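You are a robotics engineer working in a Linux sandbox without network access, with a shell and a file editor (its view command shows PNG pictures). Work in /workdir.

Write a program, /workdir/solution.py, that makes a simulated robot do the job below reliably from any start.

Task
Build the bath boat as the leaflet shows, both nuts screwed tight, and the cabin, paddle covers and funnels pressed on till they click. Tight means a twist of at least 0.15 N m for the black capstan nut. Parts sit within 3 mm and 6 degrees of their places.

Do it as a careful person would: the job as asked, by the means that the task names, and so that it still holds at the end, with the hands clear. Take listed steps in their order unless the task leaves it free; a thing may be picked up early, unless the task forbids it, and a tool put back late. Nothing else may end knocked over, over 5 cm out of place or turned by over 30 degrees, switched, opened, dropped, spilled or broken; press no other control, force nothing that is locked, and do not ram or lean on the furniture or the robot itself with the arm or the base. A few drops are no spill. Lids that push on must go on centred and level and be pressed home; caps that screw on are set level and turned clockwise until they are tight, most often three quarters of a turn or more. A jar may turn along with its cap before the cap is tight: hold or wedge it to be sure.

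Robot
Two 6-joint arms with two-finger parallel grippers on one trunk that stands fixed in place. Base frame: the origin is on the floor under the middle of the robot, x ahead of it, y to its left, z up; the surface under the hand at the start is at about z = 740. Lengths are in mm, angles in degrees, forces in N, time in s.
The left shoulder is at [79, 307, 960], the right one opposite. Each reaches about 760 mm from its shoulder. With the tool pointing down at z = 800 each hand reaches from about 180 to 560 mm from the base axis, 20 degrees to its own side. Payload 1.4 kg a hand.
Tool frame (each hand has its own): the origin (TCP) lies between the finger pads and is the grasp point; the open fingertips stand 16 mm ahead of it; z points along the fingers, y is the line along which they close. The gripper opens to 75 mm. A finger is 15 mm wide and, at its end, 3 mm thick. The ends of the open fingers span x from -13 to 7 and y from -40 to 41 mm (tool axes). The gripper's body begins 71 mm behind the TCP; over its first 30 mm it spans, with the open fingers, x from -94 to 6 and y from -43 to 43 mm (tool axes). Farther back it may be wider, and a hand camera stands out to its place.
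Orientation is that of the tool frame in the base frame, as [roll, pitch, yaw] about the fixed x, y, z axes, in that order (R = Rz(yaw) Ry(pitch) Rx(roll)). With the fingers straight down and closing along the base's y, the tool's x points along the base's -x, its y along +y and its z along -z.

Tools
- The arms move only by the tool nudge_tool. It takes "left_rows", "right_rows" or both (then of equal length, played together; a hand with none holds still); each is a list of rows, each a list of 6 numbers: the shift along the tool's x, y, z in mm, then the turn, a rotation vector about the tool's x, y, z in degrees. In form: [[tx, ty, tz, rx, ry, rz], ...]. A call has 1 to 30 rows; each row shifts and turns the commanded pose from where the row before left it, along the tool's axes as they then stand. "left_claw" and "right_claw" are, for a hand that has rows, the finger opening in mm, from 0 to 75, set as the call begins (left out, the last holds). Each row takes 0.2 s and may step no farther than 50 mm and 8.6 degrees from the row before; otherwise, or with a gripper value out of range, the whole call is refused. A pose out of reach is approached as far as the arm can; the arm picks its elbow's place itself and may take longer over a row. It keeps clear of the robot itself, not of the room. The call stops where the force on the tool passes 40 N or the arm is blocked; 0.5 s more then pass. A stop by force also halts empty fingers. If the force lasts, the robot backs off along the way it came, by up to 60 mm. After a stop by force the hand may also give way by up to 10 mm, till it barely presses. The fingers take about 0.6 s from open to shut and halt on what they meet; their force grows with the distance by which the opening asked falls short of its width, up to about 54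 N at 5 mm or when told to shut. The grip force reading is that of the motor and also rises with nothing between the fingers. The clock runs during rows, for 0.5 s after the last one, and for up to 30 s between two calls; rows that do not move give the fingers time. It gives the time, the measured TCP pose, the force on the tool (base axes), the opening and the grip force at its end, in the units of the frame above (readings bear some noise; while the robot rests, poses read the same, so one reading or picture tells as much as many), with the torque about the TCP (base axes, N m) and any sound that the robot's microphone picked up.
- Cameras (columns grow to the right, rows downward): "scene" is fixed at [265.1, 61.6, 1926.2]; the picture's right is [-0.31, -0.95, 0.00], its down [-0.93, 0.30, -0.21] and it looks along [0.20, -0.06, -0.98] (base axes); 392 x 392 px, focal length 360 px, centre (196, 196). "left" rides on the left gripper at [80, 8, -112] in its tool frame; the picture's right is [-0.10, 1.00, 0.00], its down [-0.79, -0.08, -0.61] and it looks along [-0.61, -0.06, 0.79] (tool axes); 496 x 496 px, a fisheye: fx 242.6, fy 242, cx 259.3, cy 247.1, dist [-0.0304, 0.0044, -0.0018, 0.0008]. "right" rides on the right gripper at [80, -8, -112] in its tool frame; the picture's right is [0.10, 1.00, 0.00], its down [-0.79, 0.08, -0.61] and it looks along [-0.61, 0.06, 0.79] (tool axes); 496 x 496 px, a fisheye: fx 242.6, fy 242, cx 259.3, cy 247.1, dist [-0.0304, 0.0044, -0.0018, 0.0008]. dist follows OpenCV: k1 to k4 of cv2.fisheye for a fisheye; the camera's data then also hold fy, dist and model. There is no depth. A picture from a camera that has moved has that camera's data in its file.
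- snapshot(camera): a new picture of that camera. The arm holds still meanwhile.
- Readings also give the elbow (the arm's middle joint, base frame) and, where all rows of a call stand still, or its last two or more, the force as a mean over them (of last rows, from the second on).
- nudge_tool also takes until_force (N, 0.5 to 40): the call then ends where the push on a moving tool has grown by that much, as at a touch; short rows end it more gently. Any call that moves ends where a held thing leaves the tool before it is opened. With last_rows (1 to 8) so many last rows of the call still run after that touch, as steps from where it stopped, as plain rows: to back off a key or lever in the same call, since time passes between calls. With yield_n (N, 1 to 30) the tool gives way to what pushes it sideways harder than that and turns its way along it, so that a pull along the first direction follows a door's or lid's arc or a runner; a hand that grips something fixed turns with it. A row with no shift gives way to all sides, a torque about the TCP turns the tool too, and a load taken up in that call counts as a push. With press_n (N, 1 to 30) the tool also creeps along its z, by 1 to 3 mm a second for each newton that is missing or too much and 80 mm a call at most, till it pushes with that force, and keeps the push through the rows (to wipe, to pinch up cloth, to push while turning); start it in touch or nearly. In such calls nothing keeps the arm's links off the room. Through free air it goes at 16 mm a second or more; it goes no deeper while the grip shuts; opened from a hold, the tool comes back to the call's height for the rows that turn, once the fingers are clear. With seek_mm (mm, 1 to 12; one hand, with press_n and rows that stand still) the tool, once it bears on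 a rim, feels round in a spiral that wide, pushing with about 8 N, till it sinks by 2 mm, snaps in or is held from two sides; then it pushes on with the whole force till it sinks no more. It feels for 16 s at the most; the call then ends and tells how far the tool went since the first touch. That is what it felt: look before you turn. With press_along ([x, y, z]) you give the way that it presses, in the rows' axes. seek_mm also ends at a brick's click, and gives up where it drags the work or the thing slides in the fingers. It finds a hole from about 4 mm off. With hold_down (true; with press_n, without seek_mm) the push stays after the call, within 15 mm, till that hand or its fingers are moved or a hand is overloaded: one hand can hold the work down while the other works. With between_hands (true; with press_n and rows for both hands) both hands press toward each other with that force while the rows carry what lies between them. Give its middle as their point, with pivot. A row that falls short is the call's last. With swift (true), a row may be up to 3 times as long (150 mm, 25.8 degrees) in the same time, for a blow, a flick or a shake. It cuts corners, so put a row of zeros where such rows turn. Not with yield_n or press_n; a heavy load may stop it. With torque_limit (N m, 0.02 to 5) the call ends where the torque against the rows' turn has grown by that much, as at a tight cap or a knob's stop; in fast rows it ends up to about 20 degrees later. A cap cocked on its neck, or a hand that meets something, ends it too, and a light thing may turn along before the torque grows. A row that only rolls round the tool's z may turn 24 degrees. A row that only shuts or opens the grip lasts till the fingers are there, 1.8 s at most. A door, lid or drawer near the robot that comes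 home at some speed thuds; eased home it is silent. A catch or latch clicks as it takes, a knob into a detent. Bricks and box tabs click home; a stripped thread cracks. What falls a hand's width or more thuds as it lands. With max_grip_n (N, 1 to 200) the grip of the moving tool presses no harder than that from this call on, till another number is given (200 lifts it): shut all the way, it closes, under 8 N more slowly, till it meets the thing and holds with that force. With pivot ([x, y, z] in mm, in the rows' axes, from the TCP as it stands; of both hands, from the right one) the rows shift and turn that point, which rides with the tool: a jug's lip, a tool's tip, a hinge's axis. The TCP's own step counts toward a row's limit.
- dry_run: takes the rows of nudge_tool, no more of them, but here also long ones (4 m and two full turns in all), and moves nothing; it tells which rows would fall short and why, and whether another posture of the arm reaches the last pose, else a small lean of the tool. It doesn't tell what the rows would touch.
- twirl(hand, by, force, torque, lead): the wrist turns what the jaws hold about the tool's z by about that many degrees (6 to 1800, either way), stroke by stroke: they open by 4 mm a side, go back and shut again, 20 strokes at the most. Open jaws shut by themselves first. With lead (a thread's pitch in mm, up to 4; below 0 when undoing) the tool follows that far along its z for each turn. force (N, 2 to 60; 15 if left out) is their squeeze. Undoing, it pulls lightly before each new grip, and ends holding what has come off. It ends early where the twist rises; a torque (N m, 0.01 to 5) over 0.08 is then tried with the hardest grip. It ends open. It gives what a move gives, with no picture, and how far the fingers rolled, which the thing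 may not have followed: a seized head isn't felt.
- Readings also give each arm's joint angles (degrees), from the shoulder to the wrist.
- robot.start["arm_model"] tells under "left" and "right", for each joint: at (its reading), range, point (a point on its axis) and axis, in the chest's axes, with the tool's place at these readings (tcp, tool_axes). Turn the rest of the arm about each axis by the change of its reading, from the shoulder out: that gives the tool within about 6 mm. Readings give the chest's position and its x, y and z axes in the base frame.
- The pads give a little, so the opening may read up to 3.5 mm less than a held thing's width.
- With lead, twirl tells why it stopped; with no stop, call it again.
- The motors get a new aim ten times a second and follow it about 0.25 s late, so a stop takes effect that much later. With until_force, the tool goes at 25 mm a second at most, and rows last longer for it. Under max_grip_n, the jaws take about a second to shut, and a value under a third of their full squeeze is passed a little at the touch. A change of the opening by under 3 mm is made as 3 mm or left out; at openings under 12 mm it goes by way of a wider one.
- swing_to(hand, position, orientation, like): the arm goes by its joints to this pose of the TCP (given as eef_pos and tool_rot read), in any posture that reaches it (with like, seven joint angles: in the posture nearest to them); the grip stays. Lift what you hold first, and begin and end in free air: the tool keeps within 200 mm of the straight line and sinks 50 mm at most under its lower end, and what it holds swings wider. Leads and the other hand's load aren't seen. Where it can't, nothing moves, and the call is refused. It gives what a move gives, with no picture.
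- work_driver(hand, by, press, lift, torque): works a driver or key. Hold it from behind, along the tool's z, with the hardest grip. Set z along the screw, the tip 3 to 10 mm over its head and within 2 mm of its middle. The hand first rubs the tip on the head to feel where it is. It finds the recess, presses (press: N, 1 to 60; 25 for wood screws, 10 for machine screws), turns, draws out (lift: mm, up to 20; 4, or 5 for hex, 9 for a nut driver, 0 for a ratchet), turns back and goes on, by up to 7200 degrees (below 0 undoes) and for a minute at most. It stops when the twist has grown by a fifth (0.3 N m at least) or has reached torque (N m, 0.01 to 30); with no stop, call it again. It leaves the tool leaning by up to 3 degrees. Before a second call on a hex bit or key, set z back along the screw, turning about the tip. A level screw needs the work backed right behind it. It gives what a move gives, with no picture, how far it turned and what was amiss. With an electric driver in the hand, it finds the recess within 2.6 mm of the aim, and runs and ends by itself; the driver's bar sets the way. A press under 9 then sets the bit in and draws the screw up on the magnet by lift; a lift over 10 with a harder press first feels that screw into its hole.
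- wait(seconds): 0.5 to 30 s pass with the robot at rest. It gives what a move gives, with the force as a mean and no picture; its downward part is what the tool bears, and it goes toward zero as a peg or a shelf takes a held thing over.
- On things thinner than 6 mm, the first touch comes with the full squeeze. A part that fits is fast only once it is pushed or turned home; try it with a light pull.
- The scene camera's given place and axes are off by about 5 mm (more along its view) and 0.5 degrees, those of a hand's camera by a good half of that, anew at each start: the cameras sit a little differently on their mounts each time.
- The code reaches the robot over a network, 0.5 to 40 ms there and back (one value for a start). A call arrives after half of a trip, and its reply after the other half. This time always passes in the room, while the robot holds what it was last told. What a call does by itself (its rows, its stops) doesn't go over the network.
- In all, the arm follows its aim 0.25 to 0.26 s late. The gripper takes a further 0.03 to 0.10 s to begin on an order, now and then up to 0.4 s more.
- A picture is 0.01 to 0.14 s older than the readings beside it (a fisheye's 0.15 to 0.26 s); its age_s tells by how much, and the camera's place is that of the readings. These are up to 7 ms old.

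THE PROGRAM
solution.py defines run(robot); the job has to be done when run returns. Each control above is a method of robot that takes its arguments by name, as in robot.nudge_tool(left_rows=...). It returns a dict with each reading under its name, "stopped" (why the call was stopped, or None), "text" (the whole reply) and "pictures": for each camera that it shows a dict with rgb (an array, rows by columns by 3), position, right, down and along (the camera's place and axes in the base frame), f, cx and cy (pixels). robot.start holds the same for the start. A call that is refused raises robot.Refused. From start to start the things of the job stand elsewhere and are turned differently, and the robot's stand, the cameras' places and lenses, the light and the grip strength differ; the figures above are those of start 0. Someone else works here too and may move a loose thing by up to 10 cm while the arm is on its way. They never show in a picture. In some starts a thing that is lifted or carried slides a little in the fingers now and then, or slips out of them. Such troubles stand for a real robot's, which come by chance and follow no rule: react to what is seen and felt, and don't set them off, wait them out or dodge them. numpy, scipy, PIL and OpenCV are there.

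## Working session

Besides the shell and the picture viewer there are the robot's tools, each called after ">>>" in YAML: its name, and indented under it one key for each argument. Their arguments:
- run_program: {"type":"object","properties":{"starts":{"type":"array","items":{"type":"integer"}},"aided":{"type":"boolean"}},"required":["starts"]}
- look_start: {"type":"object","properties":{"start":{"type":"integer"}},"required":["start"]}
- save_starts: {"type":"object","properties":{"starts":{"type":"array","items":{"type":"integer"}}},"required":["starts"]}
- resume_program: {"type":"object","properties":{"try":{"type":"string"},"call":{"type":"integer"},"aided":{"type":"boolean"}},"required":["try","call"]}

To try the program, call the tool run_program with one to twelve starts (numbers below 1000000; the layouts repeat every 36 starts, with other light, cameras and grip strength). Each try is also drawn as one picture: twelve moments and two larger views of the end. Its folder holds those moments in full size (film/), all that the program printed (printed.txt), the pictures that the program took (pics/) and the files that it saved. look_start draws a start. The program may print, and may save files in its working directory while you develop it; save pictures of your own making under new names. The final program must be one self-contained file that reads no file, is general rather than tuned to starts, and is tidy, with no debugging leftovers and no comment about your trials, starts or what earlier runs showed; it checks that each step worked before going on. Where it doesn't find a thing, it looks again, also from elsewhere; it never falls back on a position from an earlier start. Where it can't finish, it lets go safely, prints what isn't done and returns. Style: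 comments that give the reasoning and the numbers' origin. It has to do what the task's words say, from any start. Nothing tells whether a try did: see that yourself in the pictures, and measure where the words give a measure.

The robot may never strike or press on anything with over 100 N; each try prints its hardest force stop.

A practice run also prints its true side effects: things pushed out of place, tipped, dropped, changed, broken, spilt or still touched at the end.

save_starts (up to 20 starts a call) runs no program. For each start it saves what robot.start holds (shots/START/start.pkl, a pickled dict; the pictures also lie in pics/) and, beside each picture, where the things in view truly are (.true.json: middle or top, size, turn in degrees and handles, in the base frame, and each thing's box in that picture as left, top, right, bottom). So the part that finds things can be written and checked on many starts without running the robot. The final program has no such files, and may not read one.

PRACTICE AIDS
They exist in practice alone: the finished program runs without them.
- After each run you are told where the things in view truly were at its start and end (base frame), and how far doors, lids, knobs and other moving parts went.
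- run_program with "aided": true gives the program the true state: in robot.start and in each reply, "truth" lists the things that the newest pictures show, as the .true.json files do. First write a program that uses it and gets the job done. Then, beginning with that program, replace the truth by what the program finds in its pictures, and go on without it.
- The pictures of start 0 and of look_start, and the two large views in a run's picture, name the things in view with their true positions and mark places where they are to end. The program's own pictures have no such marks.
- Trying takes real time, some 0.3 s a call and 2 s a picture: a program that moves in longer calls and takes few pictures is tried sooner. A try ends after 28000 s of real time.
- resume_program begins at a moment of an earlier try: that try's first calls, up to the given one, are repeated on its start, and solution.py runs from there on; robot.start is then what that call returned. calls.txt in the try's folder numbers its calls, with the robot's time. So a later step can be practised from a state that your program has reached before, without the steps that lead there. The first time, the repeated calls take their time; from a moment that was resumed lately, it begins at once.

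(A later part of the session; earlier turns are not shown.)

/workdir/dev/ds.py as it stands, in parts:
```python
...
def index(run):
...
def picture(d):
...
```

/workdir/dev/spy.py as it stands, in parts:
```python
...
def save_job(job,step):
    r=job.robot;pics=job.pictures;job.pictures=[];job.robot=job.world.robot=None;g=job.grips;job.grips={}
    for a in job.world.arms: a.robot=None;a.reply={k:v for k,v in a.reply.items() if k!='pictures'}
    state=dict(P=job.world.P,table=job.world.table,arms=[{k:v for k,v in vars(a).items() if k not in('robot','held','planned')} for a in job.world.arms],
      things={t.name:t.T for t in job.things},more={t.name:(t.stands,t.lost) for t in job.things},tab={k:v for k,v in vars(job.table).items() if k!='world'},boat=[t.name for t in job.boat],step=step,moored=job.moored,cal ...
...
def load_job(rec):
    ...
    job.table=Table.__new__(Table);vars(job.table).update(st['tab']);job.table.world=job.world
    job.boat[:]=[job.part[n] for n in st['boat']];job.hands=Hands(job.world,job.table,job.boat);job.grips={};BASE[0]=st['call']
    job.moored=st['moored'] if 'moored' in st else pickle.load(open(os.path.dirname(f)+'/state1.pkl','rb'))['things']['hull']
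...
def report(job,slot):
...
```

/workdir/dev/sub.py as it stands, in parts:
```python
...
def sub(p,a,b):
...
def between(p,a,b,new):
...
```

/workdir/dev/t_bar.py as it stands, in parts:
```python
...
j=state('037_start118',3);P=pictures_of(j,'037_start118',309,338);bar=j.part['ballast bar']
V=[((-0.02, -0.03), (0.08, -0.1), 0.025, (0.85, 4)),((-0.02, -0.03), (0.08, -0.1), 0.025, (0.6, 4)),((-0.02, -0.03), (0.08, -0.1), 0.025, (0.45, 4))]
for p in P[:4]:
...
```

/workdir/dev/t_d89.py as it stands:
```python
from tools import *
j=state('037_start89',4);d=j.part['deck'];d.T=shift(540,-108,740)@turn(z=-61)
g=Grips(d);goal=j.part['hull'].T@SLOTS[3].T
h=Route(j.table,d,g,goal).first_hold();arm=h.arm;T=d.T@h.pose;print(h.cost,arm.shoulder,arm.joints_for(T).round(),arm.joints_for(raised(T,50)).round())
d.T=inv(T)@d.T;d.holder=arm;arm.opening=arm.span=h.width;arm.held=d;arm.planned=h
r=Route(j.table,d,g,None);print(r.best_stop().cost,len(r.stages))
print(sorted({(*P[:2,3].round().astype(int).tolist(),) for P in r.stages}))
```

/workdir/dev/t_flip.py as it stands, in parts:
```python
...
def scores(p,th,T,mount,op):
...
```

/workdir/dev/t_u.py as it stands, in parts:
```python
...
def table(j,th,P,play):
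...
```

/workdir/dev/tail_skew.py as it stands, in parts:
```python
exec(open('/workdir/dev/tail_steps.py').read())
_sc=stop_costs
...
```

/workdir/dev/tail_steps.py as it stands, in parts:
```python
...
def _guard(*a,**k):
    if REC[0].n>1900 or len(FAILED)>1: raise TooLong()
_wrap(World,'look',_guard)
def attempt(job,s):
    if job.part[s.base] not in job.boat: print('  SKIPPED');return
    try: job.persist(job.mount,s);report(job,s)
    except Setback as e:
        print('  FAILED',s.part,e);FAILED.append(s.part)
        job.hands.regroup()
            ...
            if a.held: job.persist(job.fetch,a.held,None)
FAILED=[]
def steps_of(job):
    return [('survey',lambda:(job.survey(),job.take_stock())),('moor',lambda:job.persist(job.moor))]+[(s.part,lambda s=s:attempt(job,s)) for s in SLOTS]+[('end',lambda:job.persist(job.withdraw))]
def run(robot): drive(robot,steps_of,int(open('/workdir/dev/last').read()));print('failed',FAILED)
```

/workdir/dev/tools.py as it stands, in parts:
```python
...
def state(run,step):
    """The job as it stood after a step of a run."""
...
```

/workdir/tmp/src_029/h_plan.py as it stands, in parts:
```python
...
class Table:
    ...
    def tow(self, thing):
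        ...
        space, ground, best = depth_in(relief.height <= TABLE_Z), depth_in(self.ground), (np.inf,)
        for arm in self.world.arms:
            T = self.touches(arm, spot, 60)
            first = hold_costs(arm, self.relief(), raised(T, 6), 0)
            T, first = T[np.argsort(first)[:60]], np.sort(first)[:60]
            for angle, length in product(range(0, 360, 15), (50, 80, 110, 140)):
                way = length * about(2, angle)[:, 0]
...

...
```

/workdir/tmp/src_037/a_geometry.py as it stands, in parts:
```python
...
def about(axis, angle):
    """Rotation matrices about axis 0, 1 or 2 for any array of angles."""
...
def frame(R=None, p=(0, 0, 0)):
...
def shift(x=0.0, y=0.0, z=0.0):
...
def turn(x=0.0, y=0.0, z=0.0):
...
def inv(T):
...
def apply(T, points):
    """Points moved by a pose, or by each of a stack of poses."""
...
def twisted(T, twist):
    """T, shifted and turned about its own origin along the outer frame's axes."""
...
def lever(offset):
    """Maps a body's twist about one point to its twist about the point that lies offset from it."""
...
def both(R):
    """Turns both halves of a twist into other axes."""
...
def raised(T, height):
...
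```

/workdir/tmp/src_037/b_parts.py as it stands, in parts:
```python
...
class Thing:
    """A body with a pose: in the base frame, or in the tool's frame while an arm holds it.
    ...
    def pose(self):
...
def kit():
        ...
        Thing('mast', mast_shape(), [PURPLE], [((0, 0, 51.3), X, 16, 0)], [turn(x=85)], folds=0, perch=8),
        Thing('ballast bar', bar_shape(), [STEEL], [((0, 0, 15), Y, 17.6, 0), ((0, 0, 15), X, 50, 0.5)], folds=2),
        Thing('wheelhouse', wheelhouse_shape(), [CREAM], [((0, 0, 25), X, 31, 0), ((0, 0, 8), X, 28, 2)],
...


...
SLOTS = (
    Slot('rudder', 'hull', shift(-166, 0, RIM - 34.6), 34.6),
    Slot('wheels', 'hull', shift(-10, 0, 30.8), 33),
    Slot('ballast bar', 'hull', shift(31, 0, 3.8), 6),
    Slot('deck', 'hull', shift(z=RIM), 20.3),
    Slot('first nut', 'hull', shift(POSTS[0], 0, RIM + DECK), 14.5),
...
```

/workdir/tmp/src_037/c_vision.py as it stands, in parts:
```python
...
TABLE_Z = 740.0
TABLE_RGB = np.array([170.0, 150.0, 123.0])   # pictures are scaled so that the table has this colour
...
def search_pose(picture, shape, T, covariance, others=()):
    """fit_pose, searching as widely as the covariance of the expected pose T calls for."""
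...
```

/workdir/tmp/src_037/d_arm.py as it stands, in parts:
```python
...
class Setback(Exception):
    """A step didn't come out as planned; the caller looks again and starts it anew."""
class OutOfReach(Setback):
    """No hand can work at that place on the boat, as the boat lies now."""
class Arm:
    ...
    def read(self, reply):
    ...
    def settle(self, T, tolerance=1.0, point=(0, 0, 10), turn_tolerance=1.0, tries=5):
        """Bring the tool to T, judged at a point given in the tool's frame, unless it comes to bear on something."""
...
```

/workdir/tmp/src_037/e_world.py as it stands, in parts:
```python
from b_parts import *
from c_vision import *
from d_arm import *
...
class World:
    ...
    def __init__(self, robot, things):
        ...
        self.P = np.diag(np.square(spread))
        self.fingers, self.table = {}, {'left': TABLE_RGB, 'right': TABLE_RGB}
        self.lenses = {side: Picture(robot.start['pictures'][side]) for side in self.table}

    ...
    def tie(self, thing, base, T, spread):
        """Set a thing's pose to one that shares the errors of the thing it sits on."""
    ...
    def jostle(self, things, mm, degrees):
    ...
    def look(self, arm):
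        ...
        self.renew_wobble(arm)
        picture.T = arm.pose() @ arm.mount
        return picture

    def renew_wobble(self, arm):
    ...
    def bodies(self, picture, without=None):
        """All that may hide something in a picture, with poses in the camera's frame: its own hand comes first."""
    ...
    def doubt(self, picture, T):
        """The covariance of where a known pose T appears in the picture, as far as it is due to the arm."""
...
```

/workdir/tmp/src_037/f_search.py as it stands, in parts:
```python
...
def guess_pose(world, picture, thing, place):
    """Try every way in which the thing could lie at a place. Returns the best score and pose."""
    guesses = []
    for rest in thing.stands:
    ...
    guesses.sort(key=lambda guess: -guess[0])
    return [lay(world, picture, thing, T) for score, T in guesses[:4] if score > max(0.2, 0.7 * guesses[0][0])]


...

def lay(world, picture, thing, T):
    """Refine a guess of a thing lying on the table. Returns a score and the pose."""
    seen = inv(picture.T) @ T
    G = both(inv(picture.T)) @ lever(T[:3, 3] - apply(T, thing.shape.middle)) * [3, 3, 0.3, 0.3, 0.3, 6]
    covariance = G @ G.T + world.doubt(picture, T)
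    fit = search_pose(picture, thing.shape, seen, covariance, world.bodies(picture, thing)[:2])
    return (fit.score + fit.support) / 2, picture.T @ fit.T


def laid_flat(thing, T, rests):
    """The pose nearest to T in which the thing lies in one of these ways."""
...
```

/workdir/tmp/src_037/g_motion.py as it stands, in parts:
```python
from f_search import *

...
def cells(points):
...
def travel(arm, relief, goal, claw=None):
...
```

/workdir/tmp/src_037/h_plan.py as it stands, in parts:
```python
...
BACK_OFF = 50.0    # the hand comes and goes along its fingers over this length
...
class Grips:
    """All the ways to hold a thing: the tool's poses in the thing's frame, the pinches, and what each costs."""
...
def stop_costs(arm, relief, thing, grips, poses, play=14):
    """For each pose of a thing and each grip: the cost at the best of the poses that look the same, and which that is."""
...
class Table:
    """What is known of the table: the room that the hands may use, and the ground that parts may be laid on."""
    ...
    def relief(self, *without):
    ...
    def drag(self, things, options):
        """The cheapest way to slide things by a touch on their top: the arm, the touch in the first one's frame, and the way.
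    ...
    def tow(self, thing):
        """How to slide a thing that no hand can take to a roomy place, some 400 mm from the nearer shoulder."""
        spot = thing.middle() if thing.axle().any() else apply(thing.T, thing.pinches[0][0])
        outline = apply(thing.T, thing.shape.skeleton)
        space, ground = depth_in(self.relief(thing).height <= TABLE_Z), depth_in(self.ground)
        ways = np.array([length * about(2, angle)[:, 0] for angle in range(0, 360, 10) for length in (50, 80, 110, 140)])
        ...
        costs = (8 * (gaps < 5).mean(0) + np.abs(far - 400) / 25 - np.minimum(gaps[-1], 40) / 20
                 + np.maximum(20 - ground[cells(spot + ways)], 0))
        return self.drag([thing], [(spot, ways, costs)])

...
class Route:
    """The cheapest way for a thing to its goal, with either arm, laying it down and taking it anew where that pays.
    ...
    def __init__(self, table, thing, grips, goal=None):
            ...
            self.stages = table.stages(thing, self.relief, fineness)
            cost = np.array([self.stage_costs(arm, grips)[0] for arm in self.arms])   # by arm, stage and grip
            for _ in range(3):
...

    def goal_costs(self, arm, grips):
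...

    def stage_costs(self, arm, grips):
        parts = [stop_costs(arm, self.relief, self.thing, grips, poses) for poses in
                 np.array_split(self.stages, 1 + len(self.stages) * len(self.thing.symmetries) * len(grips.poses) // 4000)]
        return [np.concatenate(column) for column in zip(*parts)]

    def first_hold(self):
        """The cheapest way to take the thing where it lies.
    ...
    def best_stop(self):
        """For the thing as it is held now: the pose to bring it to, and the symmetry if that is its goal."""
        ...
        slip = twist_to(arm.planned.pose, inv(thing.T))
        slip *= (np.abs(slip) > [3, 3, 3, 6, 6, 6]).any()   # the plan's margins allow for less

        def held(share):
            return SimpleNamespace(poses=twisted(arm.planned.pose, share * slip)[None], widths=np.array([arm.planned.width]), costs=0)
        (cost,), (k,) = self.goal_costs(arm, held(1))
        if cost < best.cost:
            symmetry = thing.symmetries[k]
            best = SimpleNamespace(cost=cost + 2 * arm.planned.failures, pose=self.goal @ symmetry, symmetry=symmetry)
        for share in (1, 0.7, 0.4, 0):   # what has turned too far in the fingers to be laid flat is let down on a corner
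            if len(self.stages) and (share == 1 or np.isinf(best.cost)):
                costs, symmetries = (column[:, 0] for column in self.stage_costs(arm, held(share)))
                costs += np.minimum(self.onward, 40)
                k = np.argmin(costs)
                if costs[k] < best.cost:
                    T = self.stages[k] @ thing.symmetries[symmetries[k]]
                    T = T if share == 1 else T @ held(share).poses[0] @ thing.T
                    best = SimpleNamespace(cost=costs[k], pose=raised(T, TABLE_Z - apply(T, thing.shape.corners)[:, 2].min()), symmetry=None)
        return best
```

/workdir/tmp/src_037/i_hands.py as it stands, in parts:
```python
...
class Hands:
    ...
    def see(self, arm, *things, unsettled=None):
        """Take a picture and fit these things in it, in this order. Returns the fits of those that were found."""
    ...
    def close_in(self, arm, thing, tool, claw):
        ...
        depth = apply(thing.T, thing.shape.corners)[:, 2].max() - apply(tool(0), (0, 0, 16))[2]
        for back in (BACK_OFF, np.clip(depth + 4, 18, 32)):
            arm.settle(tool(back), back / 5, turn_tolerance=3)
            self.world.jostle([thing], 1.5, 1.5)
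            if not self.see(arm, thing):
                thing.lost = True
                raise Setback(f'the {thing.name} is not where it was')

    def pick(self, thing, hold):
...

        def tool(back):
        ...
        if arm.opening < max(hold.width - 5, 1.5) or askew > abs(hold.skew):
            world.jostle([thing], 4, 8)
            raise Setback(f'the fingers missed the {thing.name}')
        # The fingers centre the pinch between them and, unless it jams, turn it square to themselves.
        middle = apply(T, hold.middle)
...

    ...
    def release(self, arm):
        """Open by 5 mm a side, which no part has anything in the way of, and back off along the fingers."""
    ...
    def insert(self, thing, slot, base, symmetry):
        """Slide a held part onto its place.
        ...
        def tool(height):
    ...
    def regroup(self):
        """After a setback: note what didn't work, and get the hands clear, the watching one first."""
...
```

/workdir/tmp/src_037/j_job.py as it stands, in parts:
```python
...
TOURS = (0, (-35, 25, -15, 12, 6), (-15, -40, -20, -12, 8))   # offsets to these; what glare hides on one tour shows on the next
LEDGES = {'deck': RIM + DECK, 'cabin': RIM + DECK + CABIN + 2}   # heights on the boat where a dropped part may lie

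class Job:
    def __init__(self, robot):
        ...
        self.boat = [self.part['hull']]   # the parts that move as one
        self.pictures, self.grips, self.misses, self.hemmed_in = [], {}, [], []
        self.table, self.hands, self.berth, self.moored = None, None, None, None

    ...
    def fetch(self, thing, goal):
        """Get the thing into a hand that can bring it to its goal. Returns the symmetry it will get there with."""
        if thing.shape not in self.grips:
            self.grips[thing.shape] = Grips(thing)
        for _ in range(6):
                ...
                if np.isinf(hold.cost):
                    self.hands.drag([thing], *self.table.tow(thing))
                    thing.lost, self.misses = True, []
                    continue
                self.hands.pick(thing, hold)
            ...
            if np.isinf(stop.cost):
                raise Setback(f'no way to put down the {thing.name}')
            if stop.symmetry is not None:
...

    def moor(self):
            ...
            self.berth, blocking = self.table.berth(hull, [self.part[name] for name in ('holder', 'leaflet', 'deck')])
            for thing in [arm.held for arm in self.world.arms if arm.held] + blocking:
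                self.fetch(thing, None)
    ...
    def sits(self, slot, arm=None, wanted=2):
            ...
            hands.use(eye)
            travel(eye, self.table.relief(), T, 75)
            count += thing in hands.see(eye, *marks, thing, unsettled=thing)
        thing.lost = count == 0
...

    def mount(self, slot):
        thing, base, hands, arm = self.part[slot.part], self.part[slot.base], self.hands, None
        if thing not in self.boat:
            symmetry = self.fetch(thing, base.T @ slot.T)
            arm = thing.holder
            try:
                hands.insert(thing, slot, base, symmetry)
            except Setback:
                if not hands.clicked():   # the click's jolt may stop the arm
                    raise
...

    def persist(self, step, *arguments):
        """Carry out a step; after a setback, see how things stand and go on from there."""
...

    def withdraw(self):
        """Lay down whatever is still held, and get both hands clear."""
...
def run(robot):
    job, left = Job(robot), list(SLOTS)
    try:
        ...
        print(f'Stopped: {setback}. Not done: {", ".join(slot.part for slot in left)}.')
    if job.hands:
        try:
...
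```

```bash
cd /workdir/dev; export OMP_NUM_THREADS=1; sed -n 1,112p ../src/a_geometry.py
```

```text
from contextlib import suppress
from itertools import product
from types import SimpleNamespace

import cv2
import numpy as np
from scipy.linalg import eigh
from scipy.spatial import cKDTree
from scipy.spatial.transform import Rotation

# ------------------------------------------------------------------ geometry
# Poses are 4 x 4 matrices in mm. A twist is (shift in mm, rotation vector in degrees).

RAD = np.pi / 180
UP = np.array([0.0, 0.0, 1.0])


def unit(v):
    v = np.asarray(v, float)
    return v / (np.linalg.norm(v, axis=-1, keepdims=True) + 1e-12)


def rot(vector):
    return cv2.Rodrigues(np.asarray(vector, float) * RAD)[0]


def about(axis, angle):
    """Rotation matrices about axis 0, 1 or 2 for any array of angles."""
    R = np.zeros(np.shape(angle) + (3, 3))
    i, j = (axis + 1) % 3, (axis + 2) % 3
    R[..., axis, axis] = 1
    R[..., i, i] = R[..., j, j] = np.cos(np.multiply(angle, RAD))
    R[..., j, i] = np.sin(np.multiply(angle, RAD))
    R[..., i, j] = -R[..., j, i]
    return R


def rotvec(R):
    return Rotation.from_matrix(R[:3, :3]).as_rotvec(degrees=True)


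def frame(R=None, p=(0, 0, 0)):
    R = np.eye(3) if R is None else R[..., :3, :3]
    T = np.zeros(np.broadcast_shapes(R.shape[:-2], np.shape(p)[:-1]) + (4, 4))
    T[..., :3, :3], T[..., :3, 3], T[..., 3, 3] = R, p, 1
    return T


def shift(x=0.0, y=0.0, z=0.0):
    return frame(None, (x, y, z))


def turn(x=0.0, y=0.0, z=0.0):
    return frame(rot((x, y, z)))


def inv(T):
    return frame(T[:3, :3].T, -T[:3, :3].T @ T[:3, 3])


def apply(T, points):
    """Points moved by a pose, or by each of a stack of poses."""
    return np.asarray(points, float) @ np.swapaxes(T[..., :3, :3], -1, -2) + (T[:3, 3] if T.ndim == 2 else T[:, None, :3, 3])


def twisted(T, twist):
    """T, shifted and turned about its own origin along the outer frame's axes."""
    return frame(rot(twist[3:]) @ T[:3, :3], T[:3, 3] + twist[:3])


def twist_to(A, B):
    return np.r_[B[:3, 3] - A[:3, 3], rotvec(B[:3, :3] @ A[:3, :3].T)]


def lever(offset):
    """Maps a body's twist about one point to its twist about the point that lies offset from it."""
    G = np.eye(6)
    G[:3, 3:] = np.cross(np.eye(3), offset).T * RAD
    return G


def both(R):
    """Turns both halves of a twist into other axes."""
    return np.kron(np.eye(2), R[:3, :3])


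def raised(T, height):
    return shift(z=height) @ T


def heading(v):
    return np.degrees(np.arctan2(v[1], v[0]))


def wrap(angle):
    return (angle + 180) % 360 - 180


def angle_between(a, b):
    return np.degrees(np.arccos(np.clip(unit(a) @ unit(b), -1, 1)))


def cross(a, b):
    return np.stack([a[..., 1] * b[..., 2] - a[..., 2] * b[..., 1], a[..., 2] * b[..., 0] - a[..., 0] * b[..., 2],
                     a[..., 0] * b[..., 1] - a[..., 1] * b[..., 0]], -1)


# -------------------------------------------------------------------- shapes

(TABLE, BLUE, BROWN, ORANGE, YELLOW, TEAL, GREEN, RED, PURPLE, WHITE, CREAM, STEEL, BLACK, WOOD, PANE,
 STRIPED, HAND, GLARE, SHADED) = range(19)
PALE = (WHITE, CREAM, STEEL)
```

```bash
cd /workdir/dev; export OMP_NUM_THREADS=1; python3 - <<'E'
from sub import sub, between
sub('b_parts',"[((0, 0, 15), Y, 17.6, 0), ((0, 0, 15), X, 50, 0.5)]","[((0, 0, 17.5), Y, 17.6, 0), ((0, 0, 17.5), X, 50, 0.5)]")
sub('b_parts',"""        Thing('ballast bar',""","""        # Held any lower, the fingertips come down on the rim of the bar's pocket.
        Thing('ballast bar',""")
sub('c_vision',"0.025, (0.85, 4))","0.025, (0.55, 4))")
sub('f_search','''def lay(world, picture, thing, T):
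    """Refine a guess of a thing lying on the table. Returns a score and the pose."""
    seen = inv(picture.T) @ T
    G = both(inv(picture.T)) @ lever(T[:3, 3] - apply(T, thing.shape.middle)) * [3, 3, 0.3, 0.3, 0.3, 6]
    covariance = G @ G.T + world.doubt(picture, T)
    fit = search_pose(picture, thing.shape, seen, covariance, world.bodies(picture, thing)[:2])
    return (fit.score + fit.support) / 2, picture.T @ fit.T
''','''def try_pose(world, picture, thing, T):
    """The fit that comes of a guess of how a thing lies."""
    G = both(inv(picture.T)) @ lever(T[:3, 3] - apply(T, thing.shape.middle)) * [3, 3, 0.3, 0.3, 0.3, 6]
    return search_pose(picture, thing.shape, inv(picture.T) @ T, G @ G.T + world.doubt(picture, T), world.bodies(picture, thing)[:2])
''')
sub('f_search','''    return [lay(world, picture, thing, T) for score, T in guesses[:4] if score > max(0.2, 0.7 * guesses[0][0])]''',
'''    fits = [try_pose(world, picture, thing, T) for score, T in guesses[:4] if score > max(0.2, 0.7 * guesses[0][0])]
    return [((fit.score + fit.support) / 2, picture.T @ fit.T) for fit in fits]''')
sub('f_search','Returns the best score and pose."""\n    guesses','Returns the best few, as (score, pose)."""\n    guesses')
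sub('e_world','''        picture.T = arm.pose() @ arm.mount
        return picture
''','''        picture.T, self.newest = arm.pose() @ arm.mount, picture
        return picture
''')
sub('e_world','''        self.fingers, self.table = {}, {'left': TABLE_RGB, 'right': TABLE_RGB}''','''        self.fingers, self.table, self.newest = {}, {'left': TABLE_RGB, 'right': TABLE_RGB}, None''')
sub('i_hands','''        for back in (BACK_OFF, np.clip(depth + 4, 18, 32)):
            arm.settle(tool(back), back / 5, turn_tolerance=3)
            self.world.jostle([thing], 1.5, 1.5)
            if not self.see(arm, thing):
                thing.lost = True
                raise Setback(f'the {thing.name} is not where it was')
''','''        world, scores = self.world, np.zeros(2)
        for back in (BACK_OFF, np.clip(depth + 4, 18, 32)):
            arm.settle(tool(back), back / 5, turn_tolerance=3)
            world.jostle([thing], 1.5, 1.5)
            if not self.see(arm, thing):
                thing.lost = True
                raise Setback(f'the {thing.name} is not where it was')
            if thing.name in ('cabin', 'roof'):   # from afar, these look the same end for end
                scores += [try_pose(world, world.newest, thing, thing.T @ turn(z=angle)).score for angle in (0, 180)]
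                print('   ends', scores * 100)   # dbg
        if scores[1] > scores[0] + 0.04:
            thing.T = thing.T @ turn(z=180)
            raise Setback(f'the {thing.name} lies the other way round')
''')
sub('i_hands','''            world.jostle([thing], 4, 8)
''','''            world.jostle([thing], 4, 8)
            thing.lost = arm.opening < 1.5
''')
between('h_plan','''        outline = apply(thing.T, thing.shape.skeleton)
''','''        space, ground''','''        outline = spot + np.vstack((apply(thing.T, thing.shape.skeleton) - spot) @ about(2, [-15, 0, 15]))   # it may turn on the way
''')
sub('h_plan','''                 + np.maximum(20 - ground[cells(spot + ways)], 0))''','''                 + np.maximum(20 - ground[cells(spot + ways)], 0) + np.linalg.norm(ways, axis=1) * thing.shape.radius / 2500)''')
sub('h_plan','''to a roomy place, some 400 mm from the nearer shoulder."""''','''towards a roomy place 400 mm from a shoulder; a long one, in short moves."""''')
s=open('../src/h_plan.py').read()
s=s[:s.index("        slip *= (np.abs(slip)")]+'''        slip *= (np.abs(slip) > [3, 3, 3, 6, 6, 6]).any()   # the plan's margins allow for less
        grip = SimpleNamespace(poses=twisted(arm.planned.pose, slip)[None], widths=np.array([arm.planned.width]), costs=0)
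        (cost,), (k,) = self.goal_costs(arm, grip)
        if cost < best.cost:
            symmetry = thing.symmetries[k]
            best = SimpleNamespace(cost=cost + 2 * arm.planned.failures, pose=self.goal @ symmetry, symmetry=symmetry)
        middles = apply(self.stages, [thing.shape.middle])[:, 0]
        for tilt in (0, 12, 25, 40, 60) if len(self.stages) else ():   # what can't be laid flat is let down on a corner
            tilts = np.array([turn(*axis) for axis in tilt * about(2, range(0, 360 if tilt else 1, 45))[..., 0]])
            poses = np.concatenate(frame(None, middles) @ tilts[:, None] @ frame(None, -middles) @ self.stages)
            poses[:, 2, 3] += TABLE_Z - apply(poses, thing.shape.corners)[..., 2].min(1)
            costs, symmetries = (column[:, 0] for column in self.stage_costs(arm, grip, poses))
            costs += np.tile(np.minimum(self.onward, 40), len(tilts)) + tilt / 2
            k = np.argmin(costs)
            if costs[k] < best.cost:
                best = SimpleNamespace(cost=costs[k], pose=poses[k] @ thing.symmetries[symmetries[k]], symmetry=None)
            if np.isfinite(costs[k]) or best.cost < 12:
                break
        return best
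'''
open('../src/h_plan.py','w').write(s)
sub('h_plan','''    def stage_costs(self, arm, grips):
        parts = [stop_costs(arm, self.relief, self.thing, grips, poses) for poses in
                 np.array_split(self.stages, 1 + len(self.stages) * len''','''    def stage_costs(self, arm, grips, stages):
        parts = [stop_costs(arm, self.relief, self.thing, grips, poses) for poses in
                 np.array_split(stages, 1 + len(stages) * len''')
sub('h_plan','self.stage_costs(arm, grips)[0]','self.stage_costs(arm, grips, self.stages)[0]')

sub('j_job','''        self.pictures, self.grips, self.misses, self.hemmed_in = [], {}, [], []
''','''        self.left = list(SLOTS)           # the steps still to do
        self.pictures, self.grips, self.misses, self.hemmed_in, self.setbacks = [], {}, [], [], []
''')
sub('j_job','''LEDGES = {''','''LOOSE = ('rudder', 'wheelhouse', 'life ring', 'mast')   # nothing holds these down
STOWED = ('wheels', 'ballast bar')                      # nor these, till the deck is on
LEDGES = {''')
sub('j_job','''        if thing.shape not in self.grips:
''','''        for arm in self.world.arms:
            if arm.held not in (None, thing):
                self.fetch(arm.held, None)
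        if thing.shape not in self.grips:
''')
sub('j_job','''                    self.hands.drag([thing], *self.table.tow(thing))
                    thing.lost, self.misses = True, []
''','''                    thing.lost = True   # even if it can't be towed: it may have been mistaken
                    self.hands.drag([thing], *self.table.tow(thing))
                    self.misses = []
''')
sub('j_job','''raise Setback(f'no way to put down''','''raise OutOfReach(f'no way to put down''')
sub('j_job','''for thing in [arm.held for arm in self.world.arms if arm.held] + blocking:''','''for thing in blocking:''')
sub('j_job','''            travel(eye, self.table.relief(), T, 75)
''','''            travel(eye, self.table.relief(), T, None if eye.held else 75)
''')
sub('j_job','''    def mount(self, slot):
''','''    def audit(self):
        """Look over the parts that only lie on the boat. One that has been knocked off its place is next to be mounted."""
        loose = LOOSE if self.part['deck'] in self.boat else LOOSE + STOWED
        for slot in SLOTS:
            if slot.part in loose and slot not in self.left and not self.sits(slot, None, 1):
                self.boat.remove(self.part[slot.part])
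                self.left.insert(0, slot)
                raise Setback(f'the {slot.part} has been knocked off its place')

    def mount(self, slot):
''')
sub('j_job','''            arm = thing.holder
            try:
''','''            arm = thing.holder
            if len(self.setbacks) % 4 == 2:   # another part may be in its way
                self.audit()
            try:
''')
between('j_job','''    def persist(''','''    def withdraw(''','''    def advance(self):
        """Mount the next part. After the last one, make sure that all still sit."""
        cramped = self.setbacks and isinstance(self.setbacks[-1], OutOfReach)
        if self.left:
            self.keep_berth(20 if cramped else 80 if len(self.setbacks) < 4 else np.inf)
            self.mount(self.left[0])
            del self.left[0]
        if not self.left:
            self.audit()

    def persist(self, step):
        """Carry out a step; after a setback, see how things stand and go on from there."""
        self.setbacks = []
        while len(self.setbacks) < 16:
            try:
                if self.setbacks:
                    self.hands.regroup()
                for thing in self.boat:
                    if thing.lost:
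                        self.find(thing)
                return step()
            except Setback as setback:
                self.setbacks.append(setback)
                print('  SETBACK', setback)   # dbg
            except (ValueError, IndexError, cv2.error) as error:   # such as a fit to a picture that shows nothing
                self.setbacks.append(Setback(f'a picture or a plan made no sense ({error})'))
                print('  SETBACK ERROR', __import__('traceback').format_exc())   # dbg
        raise self.setbacks[-1]

''')
between('j_job','''    job, left = Job''','''    if job.hands:''','''    job = Job(robot)
    try:
        job.survey()
        job.take_stock()
        with suppress(Setback):   # the boat may still be built where it lies
            job.persist(job.moor)
        for _ in range(len(SLOTS) + 5):   # a few steps may have to be done again
            if job.left:
                job.persist(job.advance)
    except Setback as setback:
        print(f'Stopped: {setback}.')
    print(f'Not done: {", ".join(slot.part for slot in job.left)}.' if job.left else 'The boat is built.')
''')
s=open('tail_steps.py').read()
s=s.replace("    try: job.persist(job.mount,s);report(job,s)\n","    try:\n        while s in job.left: job.persist(job.advance)\n        report(job,s)\n")
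s=s.replace("FAILED.append(s.part)","FAILED.append(s.part);job.left.remove(s)").replace("""        for a in job.world.arms:
            if a.held: job.persist(job.fetch,a.held,None)""","        job.persist(job.withdraw)").replace("len(FAILED)>1","len(FAILED)>0 and REC[0].n>FN[0]+60").replace("FAILED=[]","FAILED=[];FN=[0]").replace("job.left.remove(s)","job.left.remove(s);FN[0]=FN[0] or REC[0].n")
open('tail_steps.py','w').write(s)
s=open('spy.py').read()
s=s.replace("job.grips={};BASE[0]","job.left=[s for s in SLOTS if s.part not in st['boat']];job.grips={};BASE[0]")
open('spy.py','w').write(s)
E
cat sub.py; grep -n "lay(" ../src/*.py; grep -n "def tow" -A12 ../src/h_plan.py; cat >> t_d89.py <<'E'
t0=time.time();b=r.best_stop();print(b.cost,b.pose.round(1),time.time()-t0)
j=state('037_start89',4);print(j.table.tow(j.part['deck'])[2])
j=state('037_start88',15);d=j.part['mast'];g=Grips(d);goal=j.part['deck'].T@SLOTS[-1].T
h=Route(j.table,d,g,goal).first_hold();arm=h.arm;T=d.T@h.pose
d.T=turn(y=10.4)@inv(T)@d.T;d.holder=arm;arm.opening=arm.span=h.width;arm.held=d;arm.planned=h
t0=time.time();r=Route(j.table,d,g,goal);b=r.best_stop();print(b.cost,b.pose.round(1),b.symmetry,time.time()-t0)
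d.T=laid_flat(d,b.pose,d.rests);d.holder=arm.held=None;print(Route(j.table,d,g,goal).first_hold().cost)
E
python3 t_d89.py
```

```text
import glob
def _p(p): return glob.glob(f'/workdir/src/{p}*.py')[0] if '/' not in p else '/workdir/'+p
def sub(p,a,b):
    p=_p(p);s=open(p).read()
    assert s.count(a)==1,(p,s.count(a),a)
    open(p,'w').write(s.replace(a,b))
def between(p,a,b,new):
    p=_p(p);s=open(p).read();i=s.index(a);j=s.index(b,i) if b else len(s)
    open(p,'w').write(s[:i]+new+s[j:])
146:    def tow(self, thing):
147-        """How to slide a thing that no hand can take towards a roomy place 400 mm from a shoulder; a long one, in short moves."""
148-        spot = thing.middle() if thing.axle().any() else apply(thing.T, thing.pinches[0][0])
149-        outline = spot + np.vstack((apply(thing.T, thing.shape.skeleton) - spot) @ about(2, [-15, 0, 15]))   # it may turn on the way
150-        space, ground = depth_in(self.relief(thing).height <= TABLE_Z), depth_in(self.ground)
151-        ways = np.array([length * about(2, angle)[:, 0] for angle in range(0, 360, 10) for length in (50, 80, 110, 140)])
152-        gaps = np.array([space[cells(outline + k * ways[:, None])].min(1) for k in np.linspace(0.2, 1, 12)])
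153-        far = np.min([np.linalg.norm((spot + ways - arm.shoulder)[:, :2], axis=1) for arm in self.world.arms], axis=0)
154-        costs = (8 * (gaps < 5).mean(0) + np.abs(far - 400) / 25 - np.minimum(gaps[-1], 40) / 20
155-                 + np.maximum(20 - ground[cells(spot + ways)], 0) + np.linalg.norm(ways, axis=1) * thing.shape.radius / 2500)
156-        return self.drag([thing], [(spot, ways, costs)])
157-
158-    def haul(self, boat, berth):
1.3353035482230053 [  60.2 -299.9  960. ] [ 27.  69.  46.  67.  88. -91.] [ 27.  67.  39.  75.  88. -91.]
6.110455184558018 50
[(520, -136), (532, -76), (580, -148), (592, -88), (592, -28), (592, 32), (616, -196), (628, 80), (640, -124), (652, -64), (652, -4), (688, 56)]
6.110455184558018 [[  -0.3   -1.    -0.1  581.5]
 [   1.    -0.2   -0.1 -146.5]
 [   0.1   -0.2    1.   762.3]
 [   0.     0.     0.     1. ]] 0.0060808658599853516
[-46.98 -17.1    0.  ]
13.970445676438999 [[ -0.1  -0.5  -0.8 529. ]
 [  0.3  -0.8   0.5  61.4]
 [ -0.9  -0.2   0.3 743.3]
 [  0.    0.    0.    1. ]] None 1.3877363204956055
4.799363005873351
```

```bash
cd /workdir; cat > dev/tail_tow.py <<'E'
exec(open('/workdir/dev/tail_steps.py').read())
_tow=Table.tow
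def tow(self,thing):
    if thing.name!='deck' or thing.T[0,3]<640: return _tow(self,thing)
    return self.drag([thing],[(apply(thing.T,thing.pinches[0][0]),np.array([[-138.,-24,0]]),[0])])
Table.tow=tow
E
echo 5 > dev/last; python3 dev/build.py tail_tow
```

```text
(no output)
```

>>> resume_program:
  try: "037_start89"
  call: 222
  aided: true

```text
start 89: the program ran to its end; ended at 481 s after 46 calls; force stops 0; side effects: none; picture: runs/038_start89/film.png
truly, at the start (base frame, mm): blue boat hull middle [551.0, -81.0, 770.0], turned -93.0 degrees; steel ballast bar middle [450.0, -403.0, 750.0], turned 23.0 degrees; orange paddle wheels middle [574.0, -383.0, 774.0], turned -100.0 degrees; yellow rudder middle [362.0, -227.0, 745.0], turned 130.0 degrees; brown boat deck middle [655.0, -83.0, 751.0], turned -97.0 degrees; teal cabin roof middle [583.0, 322.0, 748.0], turned 46.0 degrees; cream wheelhouse middle [526.0, -290.0, 754.0], turned -34.0 degrees; white mast middle [585.0, -470.0, 787.0], turned -100.0 degrees; life ring middle [397.0, 190.0, 745.0], turned 5.0 degrees; black capstan nut middle [445.0, 381.0, 749.0], turned -26.0 degrees; black capstan nut middle [510.0, 232.0, 749.0], turned 178.0 degrees; red paddle cover middle [591.0, 189.0, 749.0], turned -109.0 degrees; green paddle cover middle [469.0, 108.0, 749.0], turned -169.0 degrees; white boat cabin middle [424.0, -1.0, 760.0], turned -175.0 degrees; yellow boat funnel middle [395.0, -100.0, 751.0], turned -3.0 degrees; yellow boat funnel middle [364.0, -341.0, 751.0], turned 89.0 degrees
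truly, at the end (base frame, mm): blue boat hull middle [395.0, -18.0, 770.0], turned -84.0 degrees; orange paddle wheels middle [397.0, -25.0, 771.0], turned -84.0 degrees; yellow rudder middle [380.0, 131.0, 769.0], turned 96.0 degrees; brown boat deck middle [396.0, -34.0, 791.0], turned -84.0 degrees; teal cabin roof middle [583.0, 322.0, 748.0], turned 46.0 degrees; cream wheelhouse middle [526.0, -290.0, 754.0], turned -34.0 degrees; white mast middle [585.0, -470.0, 787.0], turned -100.0 degrees; life ring middle [397.0, 190.0, 745.0], turned 5.0 degrees; black capstan nut middle [445.0, 381.0, 749.0], turned -26.0 degrees; black capstan nut middle [510.0, 232.0, 749.0], turned 178.0 degrees; red paddle cover middle [591.0, 189.0, 749.0], turned -109.0 degrees; green paddle cover middle [469.0, 108.0, 749.0], turned -169.0 degrees; white boat cabin middle [430.0, -282.0, 760.0], turned 89.0 degrees; yellow boat funnel middle [368.0, -410.0, 751.0], turned -123.0 degrees; yellow boat funnel middle [364.0, -341.0, 751.0], turned 89.0 degrees; wooden parts holder middle [568.0, -422.0, 758.0], turned -100.0 degrees
5:268
failed []
```

```bash
cd /workdir; dev/lg 038_89 5 "hover|see |sightings|down|home|vantage|aside" | cut -c1-130 | head -70
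```

```text
== 5 deck call 222
 drag deck [661 -83 750] -97 right touch [-5 5 20] lean 30 way [-138 -24 0] call 222
 find deck call 235
 found at [531 -106 750] up [0 0 1] call 241
 pick deck right at [531 -106] lean 10 w 30.0 skew 0 cost 1.4 call 241
 held: span 30.6 pinch [0.8 0 10.3] planned [0 0 11] turned [0.3 -0.2 -0.2]
 insert deck lean 10 call 252
 there [-0.9 0.4 1.7] [0.2 0.2 0.1] [-0.1 0.1 0.6]
 misfit 2 [-0.8 0.6 0.8 -0 0.4 0]
 TRUE deck [-1 -0.7 0.9] yaw 0.0 tilt 0 hull [395.0, -18.0, 770.0] -84.0
 cpu 7
```

```bash
cd /workdir; cat > dev/tail_sab.py <<'E'
exec(open('/workdir/dev/tail_steps.py').read())
_attempt=attempt
def displace(job,name,move):
    th=job.part[name];T0=th.T;job.boat.remove(th);h=job.hands
    hold=Route(job.table,th,Grips(th),T0).first_hold();h.pick(th,hold);arm=hold.arm
    H=job.part['hull'].T;T=H@move@inv(H)@T0@inv(th.T)
    arm.settle(raised(T,30),2);arm.settle(raised(T,2),2);h.release(arm)
    job.world.tie(th,job.part['hull'],T0,[0.3]*6);job.boat.append(th);print('  DISPLACED',name)
def attempt(job,s):
    if s.part=='deck': displace(job,'wheels',shift(-8,-3,12)@turn(z=5))
    if s.part=='mast': displace(job,'life ring',shift(0,-75,-45))
    _attempt(job,s)
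E
echo 5 > dev/last; python3 dev/build.py tail_sab
```

```text
(no output)
```

>>> resume_program:
  try: "037_start89"
  call: 222
  aided: true

```text
start 89: the program ran to its end; ended at 889 s after 375 calls; force stops 0; side effects: none; picture: runs/039_start89/film.png
truly, at the start (base frame, mm): blue boat hull middle [551.0, -81.0, 770.0], turned -93.0 degrees; steel ballast bar middle [450.0, -403.0, 750.0], turned 23.0 degrees; orange paddle wheels middle [574.0, -383.0, 774.0], turned -100.0 degrees; yellow rudder middle [362.0, -227.0, 745.0], turned 130.0 degrees; brown boat deck middle [655.0, -83.0, 751.0], turned -97.0 degrees; teal cabin roof middle [583.0, 322.0, 748.0], turned 46.0 degrees; cream wheelhouse middle [526.0, -290.0, 754.0], turned -34.0 degrees; white mast middle [585.0, -470.0, 787.0], turned -100.0 degrees; life ring middle [397.0, 190.0, 745.0], turned 5.0 degrees; black capstan nut middle [445.0, 381.0, 749.0], turned -26.0 degrees; black capstan nut middle [510.0, 232.0, 749.0], turned 178.0 degrees; red paddle cover middle [591.0, 189.0, 749.0], turned -109.0 degrees; green paddle cover middle [469.0, 108.0, 749.0], turned -169.0 degrees; white boat cabin middle [424.0, -1.0, 760.0], turned -175.0 degrees; yellow boat funnel middle [395.0, -100.0, 751.0], turned -3.0 degrees; yellow boat funnel middle [364.0, -341.0, 751.0], turned 89.0 degrees
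truly, at the end (base frame, mm): blue boat hull middle [405.0, -4.0, 770.0], turned -83.0 degrees; orange paddle wheels middle [405.0, -10.0, 771.0], turned -83.0 degrees; yellow rudder middle [387.0, 144.0, 769.0], turned 97.0 degrees; brown boat deck middle [406.0, -21.0, 791.0], turned -83.0 degrees; teal cabin roof middle [583.0, 322.0, 748.0], turned 46.0 degrees; cream wheelhouse middle [526.0, -290.0, 754.0], turned -34.0 degrees; white mast middle [585.0, -470.0, 787.0], turned -100.0 degrees; life ring middle [397.0, 190.0, 745.0], turned 5.0 degrees; black capstan nut middle [445.0, 381.0, 749.0], turned -26.0 degrees; black capstan nut middle [510.0, 232.0, 749.0], turned 178.0 degrees; red paddle cover middle [591.0, 189.0, 749.0], turned -109.0 degrees; green paddle cover middle [472.0, 108.0, 749.0], turned -173.0 degrees; white boat cabin middle [430.0, -282.0, 760.0], turned 89.0 degrees; yellow boat funnel middle [368.0, -410.0, 751.0], turned -123.0 degrees; yellow boat funnel middle [364.0, -341.0, 751.0], turned 89.0 degrees; bath boat leaflet middle [856.0, 3.0, 873.0], turned -104.0 degrees
5:597
failed []
```

```bash
cd /workdir; dev/lg 039_89 5 "hover|see |sightings|down \[|home|vantage|aside" | cut -c1-130 | head -70
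```

```text
== 5 deck call 222
 pick wheels left at [402 -26] lean 15 w 12.8 skew 0 cost 0.5 call 222
 held: span 12.7 pinch [1.4 -0.2 8.5] planned [0 0 8] turned [-0 0.3 0.3]
 DISPLACED wheels
 drag deck [661 -83 750] -97 right touch [-5 5 20] lean 30 way [-47 -17 0] call 240
 find deck call 251
 found at [620 -100 750] up [0 0 1] call 256
 pick deck right at [620 -100] lean 30 w 35.8 skew 0 cost 9.4 call 256
 held: span 35.0 pinch [0.2 -0.1 13.2] planned [0 0 13.5] turned [0.4 0.3 0.1]
 insert deck lean 30 call 264
 there [0.7 1 12.7] [3.1 -8.4 -0] [-1.3 -2 4]
 there [0.6 1.1 12.3] [2.7 -9.1 0.1] [-1 -0.5 2.8]
 SETBACK the deck has turned in the fingers
 put deck at [520 -136] lean 17 call 304
 pick deck right at [521 -136] lean 10 w 30.0 skew 0 cost 1.1 call 314
 held: span 30.6 pinch [0.8 -0.1 11] planned [0 0 11] turned [-0 0.1 0.1]
 insert deck lean 10 call 323
 there [0.1 0.3 11] [0.1 0.3 -0.1] [1 1.3 1.8]
 there [-0.3 0.7 10.9] [-0.1 0.1 -0.2] [0 -0.8 1.7]
 there [-0.1 -0.2 11] [0 0.3 -0] [1 0.7 1.6]
 there [0.3 0.8 11.4] [-0.3 0 0.2] [-0.3 0.2 2.7]
 there [0.6 0.9 11.2] [0.1 -0 0.3] [-0.1 0 2]
 there [0.6 0.8 11] [0.1 0 -0.1] [0.5 0.2 1.7]
 there [0.7 1 10.7] [0.1 -0.1 0.1] [1 0.1 0.6]
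 there [0.4 0.8 10.6] [0.3 0.1 0.1] [1.7 1.8 0.4]
 there [0 0.6 11.9] [-0.2 0.1 -0.2] [1.2 -0.2 3.8]
 there [-0.2 0.6 11.3] [-0 0.1 -0] [0.1 1.3 2.2]
 there [0 0.5 11.1] [0 0.1 0.1] [0.6 0 1.7]
 there [0.1 0.5 10.8] [-0.2 -0.1 0.1] [0.8 0.9 0.8]
 there [0.4 0.5 11.7] [-0.4 -0.2 -0] [-0.5 -0.9 2.5]
 there [0.3 -0.1 11.7] [0.2 -0.2 0.1] [0.2 -0.2 2.9]
 SETBACK the deck does not go on
 misfit 1 [0.2 -0.1 0.5 0.2 0.3 0.4]
 misfit 1 [1.1 7.3 11.2 -0.1 0.2 -0.2]
 misfit 2 [1.2 7.2 11.4 -0.1 -0.1 -0.2]
 misfit 3 [1.3 7.2 11.5 -0.3 -0.1 -0.1]
 SETBACK the wheels has been knocked off its place
 put deck at [520 -136] lean 11 call 531
 pick wheels left at [413 -3] lean 15 w 12.8 skew 0 cost 0.5 call 542
 held: span 12.7 pinch [-5.5 -0.4 6.3] planned [0 0 8] turned [0 -0.5 0.2]
 insert wheels lean 15 call 553
 there [-0.7 -0.5 0.4] [0 0.4 -0.1] [0.2 -0.3 0.5]
 misfit 2 [-1.1 0 0.2 -0 0.3 -0.4]
 pick deck right at [521 -136] lean 10 w 30.0 skew 0 cost 4.1 call 570
 held: span 30.6 pinch [0.9 -0.1 10.2] planned [0 0 11] turned [-0.3 0.1 0.2]
 insert deck lean 10 call 581
 there [-0.9 -0.3 0.5] [-0 0.3 -0.1] [-0.7 -0.9 -0]
 misfit 2 [-0.9 -0.1 0.6 -0.1 0.6 -0]
 TRUE deck [-0 -1.1 0.9] yaw 0.0 tilt 0 hull [405.0, -4.0, 770.0] -83.0
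 cpu 41
```

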